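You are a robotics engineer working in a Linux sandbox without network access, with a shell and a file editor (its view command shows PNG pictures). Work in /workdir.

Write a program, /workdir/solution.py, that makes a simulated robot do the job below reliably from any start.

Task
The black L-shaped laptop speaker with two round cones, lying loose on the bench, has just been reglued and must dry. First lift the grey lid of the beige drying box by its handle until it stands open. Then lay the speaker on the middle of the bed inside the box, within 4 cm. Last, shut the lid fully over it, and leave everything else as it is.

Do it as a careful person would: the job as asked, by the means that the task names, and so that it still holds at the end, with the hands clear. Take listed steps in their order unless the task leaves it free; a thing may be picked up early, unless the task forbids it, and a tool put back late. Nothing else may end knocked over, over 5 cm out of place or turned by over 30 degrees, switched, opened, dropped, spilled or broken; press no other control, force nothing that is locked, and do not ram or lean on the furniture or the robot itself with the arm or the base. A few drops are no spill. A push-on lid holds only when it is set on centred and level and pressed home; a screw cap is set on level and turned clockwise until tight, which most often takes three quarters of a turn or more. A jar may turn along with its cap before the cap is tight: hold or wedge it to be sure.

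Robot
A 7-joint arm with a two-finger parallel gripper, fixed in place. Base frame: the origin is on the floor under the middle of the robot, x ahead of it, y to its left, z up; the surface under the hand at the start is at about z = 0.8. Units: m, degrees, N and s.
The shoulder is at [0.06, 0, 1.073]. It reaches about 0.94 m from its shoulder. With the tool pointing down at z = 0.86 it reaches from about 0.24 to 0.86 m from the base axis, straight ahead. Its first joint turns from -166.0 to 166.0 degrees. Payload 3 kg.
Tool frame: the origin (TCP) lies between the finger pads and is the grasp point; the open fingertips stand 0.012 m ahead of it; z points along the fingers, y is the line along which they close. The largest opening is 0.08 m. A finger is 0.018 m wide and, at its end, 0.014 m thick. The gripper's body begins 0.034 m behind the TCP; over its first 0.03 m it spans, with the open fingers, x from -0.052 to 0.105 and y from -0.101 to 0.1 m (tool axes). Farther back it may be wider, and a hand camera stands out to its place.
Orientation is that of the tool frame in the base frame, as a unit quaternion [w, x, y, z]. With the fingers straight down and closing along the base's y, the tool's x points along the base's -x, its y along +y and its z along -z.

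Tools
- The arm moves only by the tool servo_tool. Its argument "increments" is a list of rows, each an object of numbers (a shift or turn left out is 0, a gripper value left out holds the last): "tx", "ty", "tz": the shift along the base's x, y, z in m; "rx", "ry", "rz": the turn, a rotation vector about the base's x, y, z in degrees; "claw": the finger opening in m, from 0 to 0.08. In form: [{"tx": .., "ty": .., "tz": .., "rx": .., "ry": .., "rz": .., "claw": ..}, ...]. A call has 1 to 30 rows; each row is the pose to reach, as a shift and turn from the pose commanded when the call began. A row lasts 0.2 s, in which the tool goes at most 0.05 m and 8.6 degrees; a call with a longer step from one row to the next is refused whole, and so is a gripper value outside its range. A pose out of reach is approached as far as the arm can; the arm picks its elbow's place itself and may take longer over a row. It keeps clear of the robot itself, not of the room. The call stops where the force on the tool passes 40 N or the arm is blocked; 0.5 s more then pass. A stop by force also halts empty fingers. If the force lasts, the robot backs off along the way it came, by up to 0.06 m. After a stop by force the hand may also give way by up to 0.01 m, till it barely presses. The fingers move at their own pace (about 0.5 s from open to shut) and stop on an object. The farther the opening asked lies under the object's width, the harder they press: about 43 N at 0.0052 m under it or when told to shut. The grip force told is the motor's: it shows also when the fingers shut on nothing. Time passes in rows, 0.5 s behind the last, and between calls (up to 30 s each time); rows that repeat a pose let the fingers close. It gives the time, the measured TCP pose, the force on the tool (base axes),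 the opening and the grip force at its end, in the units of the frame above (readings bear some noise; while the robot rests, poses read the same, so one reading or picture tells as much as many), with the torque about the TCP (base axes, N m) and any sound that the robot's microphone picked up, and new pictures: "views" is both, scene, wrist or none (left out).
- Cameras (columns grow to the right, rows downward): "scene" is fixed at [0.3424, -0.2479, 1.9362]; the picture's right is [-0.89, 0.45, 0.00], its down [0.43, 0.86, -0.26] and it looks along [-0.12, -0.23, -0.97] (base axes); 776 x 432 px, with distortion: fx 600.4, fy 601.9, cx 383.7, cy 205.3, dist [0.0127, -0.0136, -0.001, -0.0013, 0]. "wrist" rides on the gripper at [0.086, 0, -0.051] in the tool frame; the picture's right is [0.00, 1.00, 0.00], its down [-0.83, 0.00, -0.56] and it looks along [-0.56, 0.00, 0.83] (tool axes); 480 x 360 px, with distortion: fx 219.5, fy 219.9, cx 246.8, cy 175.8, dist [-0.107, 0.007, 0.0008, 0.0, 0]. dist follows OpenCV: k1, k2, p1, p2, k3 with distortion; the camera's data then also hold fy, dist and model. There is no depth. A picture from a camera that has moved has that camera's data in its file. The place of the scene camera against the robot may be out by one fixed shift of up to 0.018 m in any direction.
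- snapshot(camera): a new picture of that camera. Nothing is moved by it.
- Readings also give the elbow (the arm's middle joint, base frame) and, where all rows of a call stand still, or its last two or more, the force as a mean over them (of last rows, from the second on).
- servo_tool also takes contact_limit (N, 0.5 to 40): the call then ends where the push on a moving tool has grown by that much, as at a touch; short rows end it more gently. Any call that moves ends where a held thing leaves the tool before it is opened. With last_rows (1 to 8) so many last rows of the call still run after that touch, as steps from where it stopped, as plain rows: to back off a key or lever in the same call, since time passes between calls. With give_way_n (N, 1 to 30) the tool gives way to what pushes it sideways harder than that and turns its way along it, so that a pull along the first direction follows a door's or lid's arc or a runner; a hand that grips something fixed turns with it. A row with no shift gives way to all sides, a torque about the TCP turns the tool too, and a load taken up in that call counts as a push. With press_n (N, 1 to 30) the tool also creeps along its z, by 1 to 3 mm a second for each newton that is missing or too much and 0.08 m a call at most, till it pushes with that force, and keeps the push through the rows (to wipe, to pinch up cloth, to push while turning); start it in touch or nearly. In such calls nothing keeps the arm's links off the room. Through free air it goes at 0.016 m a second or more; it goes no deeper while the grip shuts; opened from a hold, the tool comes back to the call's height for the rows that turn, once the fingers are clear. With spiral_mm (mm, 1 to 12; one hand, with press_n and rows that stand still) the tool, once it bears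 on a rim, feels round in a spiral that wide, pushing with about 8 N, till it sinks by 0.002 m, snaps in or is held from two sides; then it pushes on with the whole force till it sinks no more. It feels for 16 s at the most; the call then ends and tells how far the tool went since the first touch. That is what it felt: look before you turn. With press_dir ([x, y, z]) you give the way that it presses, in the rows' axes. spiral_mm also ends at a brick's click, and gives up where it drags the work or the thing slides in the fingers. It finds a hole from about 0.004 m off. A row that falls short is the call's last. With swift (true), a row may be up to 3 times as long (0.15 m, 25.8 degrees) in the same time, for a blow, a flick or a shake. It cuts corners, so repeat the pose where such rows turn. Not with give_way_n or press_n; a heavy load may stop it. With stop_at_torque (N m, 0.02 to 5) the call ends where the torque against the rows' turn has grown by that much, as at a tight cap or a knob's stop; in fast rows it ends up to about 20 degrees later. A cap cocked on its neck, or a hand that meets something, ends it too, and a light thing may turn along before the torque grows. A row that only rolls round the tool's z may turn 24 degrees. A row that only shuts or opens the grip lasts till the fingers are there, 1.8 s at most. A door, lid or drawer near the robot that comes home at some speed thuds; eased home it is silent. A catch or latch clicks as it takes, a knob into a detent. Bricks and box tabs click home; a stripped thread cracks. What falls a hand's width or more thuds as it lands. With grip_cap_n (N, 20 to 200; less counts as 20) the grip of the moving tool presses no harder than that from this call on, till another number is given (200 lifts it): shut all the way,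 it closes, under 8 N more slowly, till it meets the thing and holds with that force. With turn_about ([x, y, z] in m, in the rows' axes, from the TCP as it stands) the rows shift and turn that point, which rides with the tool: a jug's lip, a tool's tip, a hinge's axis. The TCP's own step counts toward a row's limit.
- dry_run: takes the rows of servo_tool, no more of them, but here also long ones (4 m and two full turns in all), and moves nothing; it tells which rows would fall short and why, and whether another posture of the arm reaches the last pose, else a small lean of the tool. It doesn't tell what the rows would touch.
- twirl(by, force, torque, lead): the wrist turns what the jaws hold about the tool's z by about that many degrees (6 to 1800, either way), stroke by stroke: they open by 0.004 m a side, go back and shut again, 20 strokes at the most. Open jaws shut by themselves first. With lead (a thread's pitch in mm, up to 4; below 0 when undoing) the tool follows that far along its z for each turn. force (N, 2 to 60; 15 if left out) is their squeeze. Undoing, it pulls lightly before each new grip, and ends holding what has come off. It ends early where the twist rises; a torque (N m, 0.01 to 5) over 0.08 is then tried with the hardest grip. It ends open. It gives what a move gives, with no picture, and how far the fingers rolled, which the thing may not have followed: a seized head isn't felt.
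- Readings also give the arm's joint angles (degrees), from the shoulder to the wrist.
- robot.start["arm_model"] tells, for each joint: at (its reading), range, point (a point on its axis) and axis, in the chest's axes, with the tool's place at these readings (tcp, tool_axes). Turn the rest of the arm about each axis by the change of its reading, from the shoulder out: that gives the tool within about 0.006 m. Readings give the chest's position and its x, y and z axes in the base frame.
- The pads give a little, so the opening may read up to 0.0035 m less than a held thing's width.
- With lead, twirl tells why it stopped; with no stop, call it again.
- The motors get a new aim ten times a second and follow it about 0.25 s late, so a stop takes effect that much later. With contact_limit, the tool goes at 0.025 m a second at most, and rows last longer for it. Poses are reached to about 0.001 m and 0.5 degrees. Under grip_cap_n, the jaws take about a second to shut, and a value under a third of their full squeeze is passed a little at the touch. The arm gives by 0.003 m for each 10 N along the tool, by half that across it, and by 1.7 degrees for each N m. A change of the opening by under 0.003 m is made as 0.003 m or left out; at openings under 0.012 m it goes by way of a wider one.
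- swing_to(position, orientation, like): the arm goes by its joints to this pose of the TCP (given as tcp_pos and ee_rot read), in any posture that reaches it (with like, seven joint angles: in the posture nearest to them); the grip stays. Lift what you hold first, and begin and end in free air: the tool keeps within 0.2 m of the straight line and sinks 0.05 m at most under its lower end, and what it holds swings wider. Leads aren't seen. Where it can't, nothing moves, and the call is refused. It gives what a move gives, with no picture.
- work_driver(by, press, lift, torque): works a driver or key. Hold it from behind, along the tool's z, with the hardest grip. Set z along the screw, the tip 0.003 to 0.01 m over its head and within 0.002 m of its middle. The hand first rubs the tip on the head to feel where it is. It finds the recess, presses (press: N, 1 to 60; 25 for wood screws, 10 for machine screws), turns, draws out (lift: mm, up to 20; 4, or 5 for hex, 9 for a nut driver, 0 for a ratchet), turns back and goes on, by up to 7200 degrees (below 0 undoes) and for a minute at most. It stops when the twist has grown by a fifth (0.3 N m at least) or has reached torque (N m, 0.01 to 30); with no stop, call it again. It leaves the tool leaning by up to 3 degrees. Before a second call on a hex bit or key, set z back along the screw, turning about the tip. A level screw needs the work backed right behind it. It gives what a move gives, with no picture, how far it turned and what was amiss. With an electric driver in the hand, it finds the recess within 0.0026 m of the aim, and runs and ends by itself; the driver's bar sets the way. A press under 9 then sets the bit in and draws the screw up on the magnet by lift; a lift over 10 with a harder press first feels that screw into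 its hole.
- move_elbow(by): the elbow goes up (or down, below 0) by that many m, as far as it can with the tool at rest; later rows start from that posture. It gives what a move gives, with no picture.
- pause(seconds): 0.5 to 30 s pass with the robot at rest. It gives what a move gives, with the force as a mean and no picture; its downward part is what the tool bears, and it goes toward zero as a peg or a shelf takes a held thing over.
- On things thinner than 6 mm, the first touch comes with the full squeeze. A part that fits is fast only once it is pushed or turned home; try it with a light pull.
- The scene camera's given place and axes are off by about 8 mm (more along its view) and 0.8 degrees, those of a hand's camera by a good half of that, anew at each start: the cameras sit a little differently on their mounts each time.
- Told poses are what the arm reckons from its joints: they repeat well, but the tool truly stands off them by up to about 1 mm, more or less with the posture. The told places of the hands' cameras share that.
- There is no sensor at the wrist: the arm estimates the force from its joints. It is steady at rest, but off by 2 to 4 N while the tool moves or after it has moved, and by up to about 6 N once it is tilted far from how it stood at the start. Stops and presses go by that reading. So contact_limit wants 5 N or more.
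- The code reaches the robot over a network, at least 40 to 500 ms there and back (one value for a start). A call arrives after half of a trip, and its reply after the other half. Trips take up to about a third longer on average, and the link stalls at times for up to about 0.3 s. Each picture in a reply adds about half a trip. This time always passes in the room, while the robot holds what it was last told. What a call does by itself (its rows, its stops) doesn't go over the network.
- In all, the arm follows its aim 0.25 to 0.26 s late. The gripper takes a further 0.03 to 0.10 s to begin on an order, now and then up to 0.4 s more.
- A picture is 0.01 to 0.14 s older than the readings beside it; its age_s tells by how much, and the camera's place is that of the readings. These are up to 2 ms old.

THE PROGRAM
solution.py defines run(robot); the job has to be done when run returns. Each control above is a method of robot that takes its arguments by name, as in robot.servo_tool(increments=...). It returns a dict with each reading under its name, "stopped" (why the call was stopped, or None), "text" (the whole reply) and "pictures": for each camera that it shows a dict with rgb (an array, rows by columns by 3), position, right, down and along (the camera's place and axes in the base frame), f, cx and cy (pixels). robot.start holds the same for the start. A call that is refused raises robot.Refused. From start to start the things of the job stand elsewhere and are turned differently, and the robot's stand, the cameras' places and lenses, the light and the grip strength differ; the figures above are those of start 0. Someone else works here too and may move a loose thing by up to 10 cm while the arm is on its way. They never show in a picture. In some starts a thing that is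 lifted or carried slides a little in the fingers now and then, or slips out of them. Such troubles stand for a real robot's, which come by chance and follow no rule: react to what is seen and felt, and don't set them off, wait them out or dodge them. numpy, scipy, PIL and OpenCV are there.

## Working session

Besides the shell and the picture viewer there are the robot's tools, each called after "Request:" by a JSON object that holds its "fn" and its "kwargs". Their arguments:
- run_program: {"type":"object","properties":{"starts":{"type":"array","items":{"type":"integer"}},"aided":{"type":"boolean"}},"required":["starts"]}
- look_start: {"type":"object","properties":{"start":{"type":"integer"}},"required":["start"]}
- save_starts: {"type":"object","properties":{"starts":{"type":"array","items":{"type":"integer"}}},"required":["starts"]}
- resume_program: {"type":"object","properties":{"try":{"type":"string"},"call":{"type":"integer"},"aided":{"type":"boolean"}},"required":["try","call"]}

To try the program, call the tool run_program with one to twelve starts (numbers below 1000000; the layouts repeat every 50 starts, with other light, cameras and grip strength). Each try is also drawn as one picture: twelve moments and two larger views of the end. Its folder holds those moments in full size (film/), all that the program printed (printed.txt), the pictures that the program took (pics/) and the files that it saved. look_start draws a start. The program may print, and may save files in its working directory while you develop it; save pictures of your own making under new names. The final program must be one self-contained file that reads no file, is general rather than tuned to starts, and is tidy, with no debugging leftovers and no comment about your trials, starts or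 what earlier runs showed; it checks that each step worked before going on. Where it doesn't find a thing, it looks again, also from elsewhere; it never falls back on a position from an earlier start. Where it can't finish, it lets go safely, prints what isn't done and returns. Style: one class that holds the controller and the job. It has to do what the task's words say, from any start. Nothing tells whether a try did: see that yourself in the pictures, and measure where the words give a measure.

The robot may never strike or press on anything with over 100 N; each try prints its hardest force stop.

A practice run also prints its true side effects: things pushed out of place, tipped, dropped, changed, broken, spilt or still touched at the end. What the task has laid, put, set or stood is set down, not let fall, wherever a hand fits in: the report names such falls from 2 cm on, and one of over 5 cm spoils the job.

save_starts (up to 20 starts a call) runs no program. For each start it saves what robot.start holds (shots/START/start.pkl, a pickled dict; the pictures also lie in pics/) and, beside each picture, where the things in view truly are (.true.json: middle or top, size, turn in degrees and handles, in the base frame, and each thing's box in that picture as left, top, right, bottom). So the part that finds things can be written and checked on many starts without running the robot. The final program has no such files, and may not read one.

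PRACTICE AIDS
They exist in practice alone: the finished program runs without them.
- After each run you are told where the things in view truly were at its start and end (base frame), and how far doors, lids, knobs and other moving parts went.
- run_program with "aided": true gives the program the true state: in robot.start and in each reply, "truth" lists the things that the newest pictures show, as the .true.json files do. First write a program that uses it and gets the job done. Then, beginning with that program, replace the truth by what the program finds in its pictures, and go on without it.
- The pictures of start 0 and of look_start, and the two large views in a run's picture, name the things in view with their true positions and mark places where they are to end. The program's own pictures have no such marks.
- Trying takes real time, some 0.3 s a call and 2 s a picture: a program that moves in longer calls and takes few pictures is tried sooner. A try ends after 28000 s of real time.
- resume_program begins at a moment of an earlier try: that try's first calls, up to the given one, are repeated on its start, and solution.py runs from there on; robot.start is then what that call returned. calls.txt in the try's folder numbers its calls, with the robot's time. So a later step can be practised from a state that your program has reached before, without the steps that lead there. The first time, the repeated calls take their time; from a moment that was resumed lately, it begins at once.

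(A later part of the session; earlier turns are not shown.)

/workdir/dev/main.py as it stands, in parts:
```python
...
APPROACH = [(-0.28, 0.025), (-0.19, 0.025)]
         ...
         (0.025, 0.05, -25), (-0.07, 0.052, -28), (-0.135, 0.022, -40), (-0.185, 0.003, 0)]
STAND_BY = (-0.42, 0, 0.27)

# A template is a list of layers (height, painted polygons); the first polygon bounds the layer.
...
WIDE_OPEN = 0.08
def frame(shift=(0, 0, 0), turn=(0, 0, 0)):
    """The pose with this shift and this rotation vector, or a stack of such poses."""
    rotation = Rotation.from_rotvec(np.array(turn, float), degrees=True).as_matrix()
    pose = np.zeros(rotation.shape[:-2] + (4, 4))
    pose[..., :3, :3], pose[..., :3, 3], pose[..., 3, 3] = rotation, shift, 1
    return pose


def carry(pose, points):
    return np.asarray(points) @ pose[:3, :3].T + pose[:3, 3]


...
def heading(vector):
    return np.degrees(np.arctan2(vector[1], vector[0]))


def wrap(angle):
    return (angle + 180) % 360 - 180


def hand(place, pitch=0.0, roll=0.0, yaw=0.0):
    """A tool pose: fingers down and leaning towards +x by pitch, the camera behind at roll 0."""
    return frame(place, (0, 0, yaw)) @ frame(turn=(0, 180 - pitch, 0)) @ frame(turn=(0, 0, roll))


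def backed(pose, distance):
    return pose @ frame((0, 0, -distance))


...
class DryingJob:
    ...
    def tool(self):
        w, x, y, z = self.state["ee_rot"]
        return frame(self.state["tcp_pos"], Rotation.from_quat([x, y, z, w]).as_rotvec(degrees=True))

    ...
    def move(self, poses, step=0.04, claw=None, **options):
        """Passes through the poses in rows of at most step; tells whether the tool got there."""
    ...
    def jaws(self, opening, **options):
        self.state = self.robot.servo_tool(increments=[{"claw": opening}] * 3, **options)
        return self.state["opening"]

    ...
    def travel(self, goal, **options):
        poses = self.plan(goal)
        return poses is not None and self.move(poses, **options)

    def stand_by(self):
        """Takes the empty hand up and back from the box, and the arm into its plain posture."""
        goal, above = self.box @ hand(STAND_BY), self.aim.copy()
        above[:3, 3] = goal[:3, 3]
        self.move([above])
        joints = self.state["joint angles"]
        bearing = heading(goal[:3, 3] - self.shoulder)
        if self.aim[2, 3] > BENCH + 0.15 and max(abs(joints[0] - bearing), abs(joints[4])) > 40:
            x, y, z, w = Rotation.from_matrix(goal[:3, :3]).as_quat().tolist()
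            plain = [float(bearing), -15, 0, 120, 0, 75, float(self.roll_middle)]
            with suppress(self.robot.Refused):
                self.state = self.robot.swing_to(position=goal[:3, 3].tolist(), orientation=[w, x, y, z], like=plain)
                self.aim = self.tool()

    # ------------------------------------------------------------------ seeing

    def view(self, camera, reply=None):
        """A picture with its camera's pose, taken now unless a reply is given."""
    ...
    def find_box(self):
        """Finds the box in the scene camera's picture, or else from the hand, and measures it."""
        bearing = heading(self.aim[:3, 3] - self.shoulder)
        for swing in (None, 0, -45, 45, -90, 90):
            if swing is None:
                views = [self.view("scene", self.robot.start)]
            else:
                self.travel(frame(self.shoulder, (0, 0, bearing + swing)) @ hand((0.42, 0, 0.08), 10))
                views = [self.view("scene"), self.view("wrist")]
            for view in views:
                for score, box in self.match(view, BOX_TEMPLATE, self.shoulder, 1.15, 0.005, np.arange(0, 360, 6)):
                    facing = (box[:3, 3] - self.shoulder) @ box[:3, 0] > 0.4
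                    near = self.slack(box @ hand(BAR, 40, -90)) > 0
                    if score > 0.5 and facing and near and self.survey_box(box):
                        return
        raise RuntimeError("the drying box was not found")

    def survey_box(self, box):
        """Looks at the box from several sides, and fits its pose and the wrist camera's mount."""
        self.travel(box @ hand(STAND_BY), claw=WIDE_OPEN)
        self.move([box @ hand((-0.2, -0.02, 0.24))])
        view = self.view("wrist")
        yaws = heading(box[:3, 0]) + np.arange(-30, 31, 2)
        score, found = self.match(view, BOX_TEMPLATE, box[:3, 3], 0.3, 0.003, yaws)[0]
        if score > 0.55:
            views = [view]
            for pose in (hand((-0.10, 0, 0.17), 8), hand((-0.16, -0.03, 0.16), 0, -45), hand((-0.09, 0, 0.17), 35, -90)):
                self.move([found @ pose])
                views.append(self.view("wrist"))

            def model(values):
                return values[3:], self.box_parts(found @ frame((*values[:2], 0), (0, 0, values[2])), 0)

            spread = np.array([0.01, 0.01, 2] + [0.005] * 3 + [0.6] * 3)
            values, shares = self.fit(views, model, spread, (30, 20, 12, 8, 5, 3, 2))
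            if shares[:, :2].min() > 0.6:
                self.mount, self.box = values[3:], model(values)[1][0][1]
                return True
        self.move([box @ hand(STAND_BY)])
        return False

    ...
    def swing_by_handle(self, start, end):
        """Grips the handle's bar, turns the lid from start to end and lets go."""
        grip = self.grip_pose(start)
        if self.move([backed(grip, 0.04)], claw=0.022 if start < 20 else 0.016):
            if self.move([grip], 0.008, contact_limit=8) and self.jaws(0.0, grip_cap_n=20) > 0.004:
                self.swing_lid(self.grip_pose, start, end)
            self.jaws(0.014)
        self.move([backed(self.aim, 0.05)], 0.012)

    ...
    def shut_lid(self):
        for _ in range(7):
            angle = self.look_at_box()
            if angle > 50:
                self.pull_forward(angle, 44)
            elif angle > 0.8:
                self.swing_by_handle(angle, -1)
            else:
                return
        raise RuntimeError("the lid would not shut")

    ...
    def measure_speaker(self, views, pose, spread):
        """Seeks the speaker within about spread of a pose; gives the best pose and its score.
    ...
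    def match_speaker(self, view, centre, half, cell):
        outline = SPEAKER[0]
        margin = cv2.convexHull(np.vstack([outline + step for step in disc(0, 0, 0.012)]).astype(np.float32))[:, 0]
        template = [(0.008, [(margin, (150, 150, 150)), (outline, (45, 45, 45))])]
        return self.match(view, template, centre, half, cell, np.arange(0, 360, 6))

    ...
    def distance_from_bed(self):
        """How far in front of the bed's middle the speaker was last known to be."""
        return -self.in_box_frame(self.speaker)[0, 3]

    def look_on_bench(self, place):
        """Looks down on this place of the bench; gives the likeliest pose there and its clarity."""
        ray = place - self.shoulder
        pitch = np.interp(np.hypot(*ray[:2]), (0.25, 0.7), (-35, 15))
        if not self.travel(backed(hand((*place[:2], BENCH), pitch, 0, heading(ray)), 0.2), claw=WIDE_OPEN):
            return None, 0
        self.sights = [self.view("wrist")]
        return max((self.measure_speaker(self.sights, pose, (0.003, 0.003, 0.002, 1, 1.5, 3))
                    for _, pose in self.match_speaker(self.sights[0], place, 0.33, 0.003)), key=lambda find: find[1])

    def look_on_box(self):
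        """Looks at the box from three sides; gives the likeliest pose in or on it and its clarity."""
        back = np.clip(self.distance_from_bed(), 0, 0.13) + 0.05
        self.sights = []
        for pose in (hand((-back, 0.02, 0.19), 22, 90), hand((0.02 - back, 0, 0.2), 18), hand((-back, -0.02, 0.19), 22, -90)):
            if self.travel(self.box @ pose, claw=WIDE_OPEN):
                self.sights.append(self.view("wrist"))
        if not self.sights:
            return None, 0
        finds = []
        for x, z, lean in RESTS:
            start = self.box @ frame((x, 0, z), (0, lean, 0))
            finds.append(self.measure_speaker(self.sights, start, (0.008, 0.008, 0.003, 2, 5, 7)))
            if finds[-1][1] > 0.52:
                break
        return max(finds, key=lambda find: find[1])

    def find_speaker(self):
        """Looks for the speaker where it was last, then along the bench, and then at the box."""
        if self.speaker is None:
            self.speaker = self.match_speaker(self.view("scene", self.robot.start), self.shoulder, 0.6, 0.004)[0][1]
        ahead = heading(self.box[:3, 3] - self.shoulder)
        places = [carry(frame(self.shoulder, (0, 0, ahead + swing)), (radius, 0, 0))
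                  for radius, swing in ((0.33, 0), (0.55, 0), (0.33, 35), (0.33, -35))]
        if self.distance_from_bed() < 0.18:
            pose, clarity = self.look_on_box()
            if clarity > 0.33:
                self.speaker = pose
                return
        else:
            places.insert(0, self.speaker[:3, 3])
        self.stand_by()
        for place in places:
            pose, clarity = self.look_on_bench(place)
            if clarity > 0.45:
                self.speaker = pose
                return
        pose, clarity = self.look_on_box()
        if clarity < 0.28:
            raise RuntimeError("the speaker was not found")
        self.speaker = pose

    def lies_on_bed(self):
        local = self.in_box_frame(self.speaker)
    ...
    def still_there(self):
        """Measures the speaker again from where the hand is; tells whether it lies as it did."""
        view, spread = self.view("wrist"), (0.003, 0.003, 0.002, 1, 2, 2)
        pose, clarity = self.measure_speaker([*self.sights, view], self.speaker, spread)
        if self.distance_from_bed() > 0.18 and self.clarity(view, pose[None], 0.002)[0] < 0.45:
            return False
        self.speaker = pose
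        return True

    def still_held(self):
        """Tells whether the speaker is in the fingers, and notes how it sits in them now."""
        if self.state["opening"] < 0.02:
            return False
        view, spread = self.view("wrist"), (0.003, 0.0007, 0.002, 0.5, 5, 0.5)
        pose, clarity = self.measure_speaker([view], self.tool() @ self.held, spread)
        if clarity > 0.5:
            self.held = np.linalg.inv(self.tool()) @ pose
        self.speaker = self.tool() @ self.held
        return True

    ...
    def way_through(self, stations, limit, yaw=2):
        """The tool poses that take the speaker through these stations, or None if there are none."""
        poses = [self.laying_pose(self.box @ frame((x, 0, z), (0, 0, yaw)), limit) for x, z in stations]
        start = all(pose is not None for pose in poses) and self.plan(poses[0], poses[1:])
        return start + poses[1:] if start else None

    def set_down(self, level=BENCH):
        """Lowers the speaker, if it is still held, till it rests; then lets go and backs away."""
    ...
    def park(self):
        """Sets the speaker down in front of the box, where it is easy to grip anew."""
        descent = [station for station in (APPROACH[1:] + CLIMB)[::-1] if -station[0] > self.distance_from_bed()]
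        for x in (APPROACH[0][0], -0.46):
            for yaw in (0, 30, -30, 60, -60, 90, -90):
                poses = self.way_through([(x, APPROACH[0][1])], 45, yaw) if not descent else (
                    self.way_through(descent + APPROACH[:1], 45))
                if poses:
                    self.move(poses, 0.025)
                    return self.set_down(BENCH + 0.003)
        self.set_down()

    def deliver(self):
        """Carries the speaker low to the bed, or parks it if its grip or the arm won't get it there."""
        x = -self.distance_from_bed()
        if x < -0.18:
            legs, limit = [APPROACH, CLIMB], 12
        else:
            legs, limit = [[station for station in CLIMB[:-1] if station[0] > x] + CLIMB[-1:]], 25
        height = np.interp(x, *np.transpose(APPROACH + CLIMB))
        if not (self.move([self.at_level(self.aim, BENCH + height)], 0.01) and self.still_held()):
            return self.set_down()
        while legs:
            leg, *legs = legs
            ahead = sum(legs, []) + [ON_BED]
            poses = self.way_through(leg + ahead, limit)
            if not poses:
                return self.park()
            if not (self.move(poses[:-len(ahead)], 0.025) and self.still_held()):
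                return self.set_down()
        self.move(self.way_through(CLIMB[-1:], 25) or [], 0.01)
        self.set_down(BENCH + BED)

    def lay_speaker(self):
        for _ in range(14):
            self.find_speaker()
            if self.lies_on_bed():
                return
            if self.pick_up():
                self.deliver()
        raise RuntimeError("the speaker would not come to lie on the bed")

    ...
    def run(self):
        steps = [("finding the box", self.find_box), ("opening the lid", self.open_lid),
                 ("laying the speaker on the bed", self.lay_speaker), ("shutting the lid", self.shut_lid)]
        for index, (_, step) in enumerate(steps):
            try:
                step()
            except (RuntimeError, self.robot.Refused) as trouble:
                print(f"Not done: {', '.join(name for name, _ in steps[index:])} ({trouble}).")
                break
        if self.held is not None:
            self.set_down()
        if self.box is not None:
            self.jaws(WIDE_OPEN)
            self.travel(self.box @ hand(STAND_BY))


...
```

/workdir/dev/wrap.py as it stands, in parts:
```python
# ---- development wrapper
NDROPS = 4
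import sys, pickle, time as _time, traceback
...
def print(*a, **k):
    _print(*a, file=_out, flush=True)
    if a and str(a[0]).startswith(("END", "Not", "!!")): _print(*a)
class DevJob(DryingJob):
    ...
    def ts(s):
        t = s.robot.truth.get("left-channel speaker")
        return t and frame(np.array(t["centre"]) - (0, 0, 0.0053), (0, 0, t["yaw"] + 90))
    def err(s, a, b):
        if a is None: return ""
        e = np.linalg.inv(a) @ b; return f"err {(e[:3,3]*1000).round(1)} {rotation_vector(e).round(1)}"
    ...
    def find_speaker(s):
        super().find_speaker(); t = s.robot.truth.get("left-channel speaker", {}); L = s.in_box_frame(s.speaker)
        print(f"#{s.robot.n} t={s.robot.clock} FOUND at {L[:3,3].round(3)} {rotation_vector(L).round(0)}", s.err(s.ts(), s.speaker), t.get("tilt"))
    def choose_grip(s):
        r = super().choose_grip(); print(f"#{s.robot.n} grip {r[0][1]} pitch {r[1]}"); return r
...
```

```bash
cd /workdir && cp dev/main.py dev/main_v2.py && python - <<'E'
p='/workdir/dev/main.py'; s=open(p).read()
def rep(a,b,n=1):
    global s
    assert s.count(a)==n,(a,s.count(a)); s=s.replace(a,b)

rep('''            if swing is None:
                views = [self.view("scene", self.robot.start)]
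            else:
                self.travel(frame(self.shoulder, (0, 0, bearing + swing)) @ hand((0.42, 0, 0.08), 10))
                views = [self.view("scene"), self.view("wrist")]
''','''            if swing is None:
                views, needed = [self.view("scene", self.robot.start)], 0.6
            else:
                self.travel(frame(self.shoulder, (0, 0, bearing + swing)) @ hand((0.42, 0, 0.08), 10))
                views, needed = [self.view("scene"), self.view("wrist")], 0.5
''')
rep('if score > 0.5 and facing and near','if score > needed and facing and near')
rep('''        self.travel(box @ hand(STAND_BY), claw=WIDE_OPEN)
        self.move([box @ hand((-0.2, -0.02, 0.24))])
''','''        if not self.travel(box @ hand(STAND_BY), claw=WIDE_OPEN):
            return False
        self.move([box @ hand((-0.2, -0.02, 0.24))])
''')
rep('''            self.jaws(0.014)
        self.move([backed(self.aim, 0.05)], 0.012)''','''            self.jaws(0.022 if end < 20 else 0.014)
        self.move([backed(self.aim, 0.05)], 0.012)''')
rep('self.swing_by_handle(angle, -1)','self.swing_by_handle(angle, -1.5)')

rep('''        if self.speaker is None:
            self.speaker = self.match_speaker(self.view("scene", self.robot.start), self.shoulder, 0.6, 0.004)[0][1]
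        ahead = heading(self.box[:3, 3] - self.shoulder)
        places = [carry(frame(self.shoulder, (0, 0, ahead + swing)), (radius, 0, 0))
                  for radius, swing in ((0.33, 0), (0.55, 0), (0.33, 35), (0.33, -35))]
        if self.distance_from_bed() < 0.18:
            pose, clarity = self.look_on_box()
            if clarity > 0.33:
                self.speaker = pose
                return
        else:
            places.insert(0, self.speaker[:3, 3])
        self.stand_by()
        for place in places:
            pose, clarity = self.look_on_bench(place)
            if clarity > 0.45:
                self.speaker = pose
                return
        pose, clarity = self.look_on_box()
        if clarity < 0.28:
            raise RuntimeError("the speaker was not found")
        self.speaker = pose
''','''        ahead = heading(self.box[:3, 3] - self.shoulder)
        places = [carry(frame(self.shoulder, (0, 0, ahead + swing)), (radius, 0, 0))
                  for radius, swing in ((0.33, 0), (0.55, 0), (0.33, 35), (0.33, -35), (0.5, 45), (0.5, -45))]
        if self.speaker is None:
            score, pose = self.match_speaker(self.view("scene", self.robot.start), self.shoulder, 0.6, 0.004)[0]
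            self.speaker = pose if score > 0.75 else frame(places.pop(0))
        if self.distance_from_bed() < BOX_ZONE:
            pose, score = self.look_on_box()
            if score > 0.33:
                return pose
        else:
            places.insert(0, self.speaker[:3, 3])
        self.stand_by()
        for place in places:
            pose, score = self.look_on_bench(place)
            if score > 0.45:
                return pose
        pose, score = self.look_on_box()
        if score > 0.28:
            return pose
        raise RuntimeError("the speaker was not found")
''')
rep('''        for _ in range(14):
            self.find_speaker()''','''        for _ in range(20):
            self.speaker = self.find_speaker()''')
rep('gives the likeliest pose there and its clarity','gives the likeliest pose there and its score')
rep('gives the likeliest pose in or on it and its clarity','gives the likeliest pose in or on it and its score')
rep('''        pose, clarity = self.measure_speaker([*self.sights, view], self.speaker, spread)
        if self.distance_from_bed() > 0.18 and''','''        pose = self.measure_speaker([*self.sights, view], self.speaker, spread)[0]
        if self.distance_from_bed() > BOX_ZONE and''')
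rep('''        pose, clarity = self.measure_speaker([view], self.tool() @ self.held, spread)
        if clarity > 0.5:''','''        pose, score = self.measure_speaker([view], self.tool() @ self.held, spread)
        if score > 0.42:''')
rep('if x < -0.18:','if x < -BOX_ZONE:')
rep('''STAND_BY = (-0.42, 0, 0.27)
''','''BOX_ZONE = 0.18
STAND_BY = (-0.42, 0, 0.27)
''')
rep('''            for yaw in (0, 30, -30, 60, -60, 90, -90):
                poses = self.way_through([(x, APPROACH[0][1])], 45, yaw) if not descent else (
                    self.way_through(descent + APPROACH[:1], 45))
''','''            for yaw in (0,) if descent else (0, 30, -30, 60, -60, 90, -90):
                poses = self.way_through(descent + [(x, APPROACH[0][1])], 45, yaw)
''')
rep('''        if self.held is not None:
            self.set_down()
        if self.box is not None:
            self.jaws(WIDE_OPEN)
            self.travel(self.box @ hand(STAND_BY))
''','''        with suppress(self.robot.Refused):
            if self.held is not None:
                self.set_down()
            if self.box is not None:
                self.jaws(WIDE_OPEN)
                self.travel(self.box @ hand(STAND_BY))
''')
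open(p,'w').write(s)

p='/workdir/dev/wrap.py'; s=open(p).read()
rep('NDROPS = 4','NDROPS = 0')
rep('''        super().find_speaker(); t =''','''        s.speaker = super().find_speaker(); t =''')
rep('''s.err(s.ts(), s.speaker), t.get("tilt"))
    def choose''','''s.err(s.ts(), s.speaker), t.get("tilt")); return s.speaker
    def choose''')
open(p,'w').write(s)
E
cat dev/main.py dev/wrap.py > solution.py; python -c "
import numpy as np
g=np.random.default_rng(1);NDROPS=0
print(list(g.permutation(np.linspace(-0.165, -0.01, NDROPS + 1)[:-1] + g.uniform(0, 0.155 / max(NDROPS, 1), NDROPS)).round(3)))"; python -m py_compile solution.py && echo ok
```

```text
[]
ok
```

Request:
{"fn": "run_program", "kwargs": {"starts": [36,38,51,53,54,56,58,60], "aided": true}}

```text
start 36: the program ran to its end; ended at 186 s after 116 calls; force stops 0; side effects: none; picture: runs/014_start36/film.png
truly, at the start (base frame, m): glue drying box lid middle [0.878, 0.22, 0.866], turned to -0.0 degrees (shut 0.0, open 100.0); left-channel speaker middle [0.4, 0.188, 0.805], turned -63.0 degrees; glue drying box bed top [0.88, 0.22, 0.836], turned -90.0 degrees; bottom cover middle [0.601, 0.25, 0.802], turned -88.0 degrees; fault note middle [0.61, 0.37, 0.802], turned -82.0 degrees; right-hand laptop fan middle [0.37, -0.071, 0.804], turned -90.0 degrees; right-hand fan wheel middle [0.37, -0.07, 0.804], turned to -0.0 degrees (shut 0.0, open 360.0); screw tray middle [0.55, -0.055, 0.804], turned -90.0 degrees; battery link middle [0.574, -0.089, 0.804], turned -82.0 degrees
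truly, at the end (base frame, m): glue drying box lid middle [0.878, 0.22, 0.866], turned to -0.0 degrees (shut 0.0, open 100.0); glue drying box bed top [0.88, 0.22, 0.836], turned -90.0 degrees; bottom cover middle [0.601, 0.25, 0.802], turned -88.0 degrees; fault note middle [0.61, 0.37, 0.802], turned -82.0 degrees; screw tray middle [0.55, -0.055, 0.804], turned -90.0 degrees; right-hand laptop fan middle [0.37, -0.071, 0.804], turned -90.0 degrees; right-hand fan wheel middle [0.37, -0.07, 0.804], turned to -0.0 degrees (shut 0.0, open 360.0); index card middle [0.54, 0.515, 0.801], turned 0.0 degrees; rubber stamp middle [0.645, 0.485, 0.833], turned -90.0 degrees; star driver middle [0.775, 0.005, 0.872], turned -90.0 degrees; glue drying box power key middle [0.795, 0.323, 0.836], slid to -0.0 (shut 0.0, open 0.002); battery link middle [0.574, -0.089, 0.804], turned -82.0 degrees; five point driver middle [0.775, -0.031, 0.872], turned -90.0 degrees
truly, parts that move: glue drying box lid turns from 0 (shut) to 100 (open) degrees: -0 at the start, -0 to 99 on the way, -0 at the end; right-hand fan wheel turns from 0 (shut) to 360 (open) degrees: -0 at the start, -0 to -0 on the way, -0 at the end; glue drying box power key slides from 0 (shut) to 2 (open) mm: -0 at the start, -0 to -0 on the way, -0 at the end; desk lamp switch slides from 0 (shut) to 2 (open) mm: -0 at the start, -0 to -0 on the way, -0 at the end
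END t 185.6 calls 116

start 38: the program ran to its end; ended at 193 s after 107 calls; force stops 0; side effects: none; picture: runs/014_start38/film.png
truly, at the start (base frame, m): glue drying box lid middle [0.878, 0.12, 0.866], turned to -0.0 degrees (shut 0.0, open 100.0); left-channel speaker middle [0.304, 0.187, 0.805], turned 107.0 degrees; glue drying box bed top [0.88, 0.12, 0.836], turned -90.0 degrees; bottom cover middle [0.601, 0.15, 0.802], turned -88.0 degrees; fault note middle [0.61, 0.27, 0.802], turned -82.0 degrees
truly, at the end (base frame, m): glue drying box lid middle [0.878, 0.12, 0.866], turned to -0.0 degrees (shut 0.0, open 100.0); glue drying box bed top [0.88, 0.12, 0.836], turned -90.0 degrees; bottom cover middle [0.601, 0.15, 0.802], turned -88.0 degrees; fault note middle [0.61, 0.27, 0.802], turned -82.0 degrees; screw tray middle [0.55, -0.155, 0.804], turned -90.0 degrees; right-hand laptop fan middle [0.37, -0.171, 0.804], turned -90.0 degrees; right-hand fan wheel middle [0.37, -0.17, 0.804], turned to -0.0 degrees (shut 0.0, open 360.0); index card middle [0.54, 0.415, 0.801], turned 0.0 degrees; rubber stamp middle [0.645, 0.385, 0.833], turned -90.0 degrees; star driver middle [0.775, -0.095, 0.872], turned -90.0 degrees; glue drying box power key middle [0.795, 0.223, 0.836], slid to -0.0 (shut 0.0, open 0.002); battery link middle [0.574, -0.189, 0.804], turned -82.0 degrees; five point driver middle [0.775, -0.131, 0.872], turned -90.0 degrees
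truly, parts that move: glue drying box lid turns from 0 (shut) to 100 (open) degrees: -0 at the start, -0 to 98.4 on the way, -0 at the end; right-hand fan wheel turns from 0 (shut) to 360 (open) degrees: -0 at the start, -0 to -0 on the way, -0 at the end; glue drying box power key slides from 0 (shut) to 2 (open) mm: -0 at the start, -0 to -0 on the way, -0 at the end; desk lamp switch slides from 0 (shut) to 2 (open) mm: -0 at the start, -0 to -0 on the way, -0 at the end
END t 192.8 calls 107

start 51: the program ran to its end; ended at 168 s after 106 calls; force stops 0; side effects: none; picture: runs/014_start51/film.png
truly, at the start (base frame, m): glue drying box lid middle [0.878, 0.22, 0.866], turned to -0.0 degrees (shut 0.0, open 100.0); left-channel speaker middle [0.397, 0.115, 0.805], turned -110.0 degrees; glue drying box bed top [0.88, 0.22, 0.836], turned -90.0 degrees
truly, at the end (base frame, m): glue drying box lid middle [0.878, 0.22, 0.866], turned to -0.0 degrees (shut 0.0, open 100.0); glue drying box bed top [0.88, 0.22, 0.836], turned -90.0 degrees; bottom cover middle [0.601, 0.25, 0.802], turned -88.0 degrees; fault note middle [0.61, 0.37, 0.802], turned -82.0 degrees; screw tray middle [0.55, -0.055, 0.804], turned -90.0 degrees; right-hand laptop fan middle [0.37, -0.071, 0.804], turned -90.0 degrees; right-hand fan wheel middle [0.37, -0.07, 0.804], turned to -0.0 degrees (shut 0.0, open 360.0); index card middle [0.54, 0.515, 0.801], turned 0.0 degrees; rubber stamp middle [0.645, 0.485, 0.833], turned -90.0 degrees; star driver middle [0.775, 0.005, 0.872], turned -90.0 degrees; glue drying box power key middle [0.795, 0.323, 0.836], slid to -0.0 (shut 0.0, open 0.002); battery link middle [0.574, -0.089, 0.804], turned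 -82.0 degrees; five point driver middle [0.775, -0.031, 0.872], turned -90.0 degrees
truly, parts that move: glue drying box lid turns from 0 (shut) to 100 (open) degrees: -0 at the start, -0 to 98.7 on the way, -0 at the end; right-hand fan wheel turns from 0 (shut) to 360 (open) degrees: -0 at the start, -0 to -0 on the way, -0 at the end; glue drying box power key slides from 0 (shut) to 2 (open) mm: -0 at the start, -0 to -0 on the way, -0 at the end; desk lamp switch slides from 0 (shut) to 2 (open) mm: -0 at the start, -0 to -0 on the way, -0 at the end
END t 167.7 calls 106

start 53: the program ran to its end; ended at 188 s after 106 calls; force stops 0; side effects: none; picture: runs/014_start53/film.png
truly, at the start (base frame, m): glue drying box lid middle [0.741, -0.5, 0.866], turned to -0.0 degrees (shut 0.0, open 100.0); left-channel speaker middle [0.306, -0.157, 0.805], turned 170.0 degrees; glue drying box bed top [0.742, -0.502, 0.836], turned -135.0 degrees; screw tray middle [0.315, -0.463, 0.804], turned -135.0 degrees; right-hand fan wheel middle [0.177, -0.346, 0.804], turned to -0.0 degrees (shut 0.0, open 360.0); right-hand laptop fan middle [0.176, -0.347, 0.804], turned -135.0 degrees; battery link middle [0.308, -0.504, 0.804], turned -127.0 degrees; star driver middle [0.516, -0.58, 0.872], turned -135.0 degrees; bottom cover middle [0.567, -0.283, 0.802], turned -133.0 degrees; five point driver middle [0.491, -0.605, 0.872], turned -135.0 degrees; cross driver middle [0.466, -0.631, 0.872], turned -135.0 degrees; flat driver middle [0.44, -0.658, 0.872], turned -135.0 degrees; driver block middle [0.477, -0.619, 0.821], turned -135.0 degrees; port board middle [0.311, -0.653, 0.817], turned -135.0 degrees; fault note middle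 [0.658, -0.205, 0.802], turned -127.0 degrees
truly, at the end (base frame, m): glue drying box lid middle [0.741, -0.5, 0.866], turned to -0.0 degrees (shut 0.0, open 100.0); glue drying box bed top [0.742, -0.502, 0.836], turned -135.0 degrees; bottom cover middle [0.567, -0.283, 0.802], turned -133.0 degrees; fault note middle [0.658, -0.205, 0.802], turned -127.0 degrees; screw tray middle [0.315, -0.463, 0.804], turned -135.0 degrees; right-hand laptop fan middle [0.176, -0.347, 0.804], turned -135.0 degrees; right-hand fan wheel middle [0.177, -0.346, 0.804], turned to -0.0 degrees (shut 0.0, open 360.0); index card middle [0.711, -0.053, 0.801], turned -45.0 degrees; rubber stamp middle [0.764, -0.148, 0.833], turned -135.0 degrees; star driver middle [0.516, -0.58, 0.872], turned -135.0 degrees; glue drying box power key middle [0.755, -0.369, 0.836], slid to -0.0 (shut 0.0, open 0.002); battery link middle [0.308, -0.504, 0.804], turned -127.0 degrees; five point driver middle [0.491, -0.605, 0.872], turned -135.0 degrees
truly, parts that move: glue drying box lid turns from 0 (shut) to 100 (open) degrees: -0 at the start, -0 to 98.3 on the way, -0 at the end; right-hand fan wheel turns from 0 (shut) to 360 (open) degrees: -0 at the start, -0 to -0 on the way, -0 at the end; glue drying box power key slides from 0 (shut) to 2 (open) mm: -0 at the start, -0 to -0 on the way, -0 at the end; desk lamp switch slides from 0 (shut) to 2 (open) mm: -0 at the start, -0 to -0 on the way, -0 at the end
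END t 188.0 calls 106

start 54: the program ran to its end; ended at 190 s after 89 calls; force stops 0; side effects: none; picture: runs/014_start54/film.png
truly, at the start (base frame, m): glue drying box lid middle [0.493, -0.748, 0.866], turned to -0.0 degrees (shut 0.0, open 100.0); left-channel speaker middle [-0.002, -0.394, 0.805], turned 70.0 degrees; glue drying box bed top [0.495, -0.749, 0.836], turned -135.0 degrees; index card middle [0.463, -0.301, 0.801], turned -45.0 degrees; fault note middle [0.41, -0.453, 0.802], turned -127.0 degrees; rubber stamp middle [0.516, -0.396, 0.833], turned -135.0 degrees; bottom cover middle [0.319, -0.531, 0.802], turned -133.0 degrees; ink pad middle [0.598, -0.392, 0.805], turned -135.0 degrees; glue drying box power key middle [0.508, -0.617, 0.836], slid to -0.0 (shut 0.0, open 0.002)
truly, at the end (base frame, m): glue drying box lid middle [0.493, -0.748, 0.866], turned to -0.0 degrees (shut 0.0, open 100.0); glue drying box bed top [0.495, -0.749, 0.836], turned -135.0 degrees; bottom cover middle [0.319, -0.531, 0.802], turned -133.0 degrees; fault note middle [0.41, -0.453, 0.802], turned -127.0 degrees; screw tray middle [0.067, -0.711, 0.804], turned -135.0 degrees; right-hand laptop fan middle [-0.071, -0.594, 0.804], turned -135.0 degrees; right-hand fan wheel middle [-0.071, -0.594, 0.804], turned to -0.0 degrees (shut 0.0, open 360.0); index card middle [0.463, -0.301, 0.801], turned -45.0 degrees; rubber stamp middle [0.516, -0.396, 0.833], turned -135.0 degrees; star driver middle [0.269, -0.827, 0.872], turned -135.0 degrees; glue drying box power key middle [0.508, -0.617, 0.836], slid to -0.0 (shut 0.0, open 0.002); battery link middle [0.06, -0.752, 0.804], turned -127.0 degrees; five point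 driver middle [0.244, -0.853, 0.872], turned -135.0 degrees
truly, parts that move: glue drying box lid turns from 0 (shut) to 100 (open) degrees: -0 at the start, -0 to 98.1 on the way, -0 at the end; glue drying box power key slides from 0 (shut) to 2 (open) mm: -0 at the start, -0 to -0 on the way, -0 at the end; right-hand fan wheel turns from 0 (shut) to 360 (open) degrees: -0 at the start, -0 to -0 on the way, -0 at the end; desk lamp switch slides from 0 (shut) to 2 (open) mm: -0 at the start, -0 to -0 on the way, -0 at the end
END t 189.3 calls 89

start 56: the program ran to its end; ended at 174 s after 117 calls; force stops 0; side effects: none; picture: runs/014_start56/film.png
truly, at the start (base frame, m): glue drying box lid middle [0.705, -0.536, 0.866], turned to -0.0 degrees (shut 0.0, open 100.0); left-channel speaker middle [0.328, -0.233, 0.805], turned -143.0 degrees; glue drying box bed top [0.707, -0.537, 0.836], turned -135.0 degrees; right-hand fan wheel middle [0.141, -0.382, 0.804], turned to -0.0 degrees (shut 0.0, open 360.0); right-hand laptop fan middle [0.141, -0.382, 0.804], turned -135.0 degrees; screw tray middle [0.279, -0.499, 0.804], turned -135.0 degrees; battery link middle [0.272, -0.54, 0.804], turned -127.0 degrees
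truly, at the end (base frame, m): glue drying box lid middle [0.706, -0.536, 0.866], turned to -0.0 degrees (shut 0.0, open 100.0); glue drying box bed top [0.707, -0.537, 0.836], turned -135.0 degrees; bottom cover middle [0.532, -0.319, 0.802], turned -133.0 degrees; fault note middle [0.622, -0.24, 0.802], turned -127.0 degrees; screw tray middle [0.279, -0.499, 0.804], turned -135.0 degrees; right-hand laptop fan middle [0.141, -0.382, 0.804], turned -135.0 degrees; right-hand fan wheel middle [0.141, -0.382, 0.804], turned to -0.0 degrees (shut 0.0, open 360.0); index card middle [0.675, -0.088, 0.801], turned -45.0 degrees; rubber stamp middle [0.728, -0.184, 0.833], turned -135.0 degrees; star driver middle [0.481, -0.615, 0.872], turned -135.0 degrees; glue drying box power key middle [0.72, -0.404, 0.836], slid to -0.0 (shut 0.0, open 0.002); battery link middle [0.272, -0.54, 0.804], turned -127.0 degrees; five point driver middle [0.456, -0.64, 0.872], turned -135.0 degrees
truly, parts that move: glue drying box lid turns from 0 (shut) to 100 (open) degrees: -0 at the start, -0 to 98.3 on the way, -0 at the end; right-hand fan wheel turns from 0 (shut) to 360 (open) degrees: -0 at the start, -0 to -0 on the way, -0 at the end; glue drying box power key slides from 0 (shut) to 2 (open) mm: -0 at the start, -0 to -0 on the way, -0 at the end; desk lamp switch slides from 0 (shut) to 2 (open) mm: -0 at the start, -0 to -0 on the way, -0 at the end
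END t 174.2 calls 117

start 58: the program ran to its end; ended at 217 s after 126 calls; force stops 0; side effects: none; picture: runs/014_start58/film.png
truly, at the start (base frame, m): glue drying box lid middle [0.67, -0.571, 0.866], turned to -0.0 degrees (shut 0.0, open 100.0); left-channel speaker middle [0.23, -0.216, 0.805], turned 103.0 degrees; glue drying box bed top [0.671, -0.572, 0.836], turned -135.0 degrees; index card middle [0.64, -0.124, 0.801], turned -45.0 degrees
truly, at the end (base frame, m): glue drying box lid middle [0.67, -0.571, 0.866], turned to -0.0 degrees (shut 0.0, open 100.0); glue drying box bed top [0.671, -0.572, 0.836], turned -135.0 degrees; bottom cover middle [0.496, -0.354, 0.802], turned -133.0 degrees; fault note middle [0.587, -0.276, 0.802], turned -127.0 degrees; screw tray middle [0.244, -0.534, 0.804], turned -135.0 degrees; right-hand laptop fan middle [0.105, -0.418, 0.804], turned -135.0 degrees; right-hand fan wheel middle [0.106, -0.417, 0.804], turned to -0.0 degrees (shut 0.0, open 360.0); index card middle [0.64, -0.124, 0.801], turned -45.0 degrees; rubber stamp middle [0.693, -0.219, 0.833], turned -135.0 degrees; star driver middle [0.446, -0.65, 0.872], turned -135.0 degrees; glue drying box power key middle [0.684, -0.44, 0.836], slid to -0.0 (shut 0.0, open 0.002); battery link middle [0.237, -0.575, 0.804], turned -127.0 degrees; five point driver middle [0.42, -0.676, 0.872], turned -135.0 degrees
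truly, parts that move: glue drying box lid turns from 0 (shut) to 100 (open) degrees: -0 at the start, -0 to 98.6 on the way, -0 at the end; right-hand fan wheel turns from 0 (shut) to 360 (open) degrees: -0 at the start, -0 to -0 on the way, -0 at the end; glue drying box power key slides from 0 (shut) to 2 (open) mm: -0 at the start, -0 to -0 on the way, -0 at the end; desk lamp switch slides from 0 (shut) to 2 (open) mm: -0 at the start, -0 to -0 on the way, -0 at the end
END t 216.9 calls 126

start 60: the program ran to its end; ended at 195 s after 119 calls; force stops 0; side effects: none; picture: runs/014_start60/film.png
truly, at the start (base frame, m): glue drying box lid middle [0.878, 0.02, 0.866], turned to -0.0 degrees (shut 0.0, open 100.0); left-channel speaker middle [0.271, -0.147, 0.805], turned -78.0 degrees; glue drying box bed top [0.88, 0.02, 0.836], turned -90.0 degrees; index card middle [0.54, 0.315, 0.801], turned 0.0 degrees
truly, at the end (base frame, m): glue drying box lid middle [0.878, 0.02, 0.866], turned to -0.0 degrees (shut 0.0, open 100.0); glue drying box bed top [0.88, 0.02, 0.836], turned -90.0 degrees; bottom cover middle [0.601, 0.05, 0.802], turned -88.0 degrees; fault note middle [0.61, 0.17, 0.802], turned -82.0 degrees; screw tray middle [0.55, -0.255, 0.804], turned -90.0 degrees; right-hand laptop fan middle [0.37, -0.271, 0.804], turned -90.0 degrees; right-hand fan wheel middle [0.37, -0.27, 0.804], turned to -0.0 degrees (shut 0.0, open 360.0); index card middle [0.54, 0.315, 0.801], turned 0.0 degrees; rubber stamp middle [0.645, 0.285, 0.833], turned -90.0 degrees; star driver middle [0.775, -0.195, 0.872], turned -90.0 degrees; battery link middle [0.574, -0.289, 0.804], turned -82.0 degrees; five point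 driver middle [0.775, -0.231, 0.872], turned -90.0 degrees
truly, parts that move: glue drying box lid turns from 0 (shut) to 100 (open) degrees: -0 at the start, -0 to 98.6 on the way, -0 at the end; right-hand fan wheel turns from 0 (shut) to 360 (open) degrees: -0 at the start, -0 to -0 on the way, -0 at the end; glue drying box power key slides from 0 (shut) to 2 (open) mm: -0 at the start, -0 to -0 on the way, -0 at the end; desk lamp switch slides from 0 (shut) to 2 (open) mm: -0 at the start, -0 to -0 on the way, -0 at the end
END t 194.8 calls 119
```

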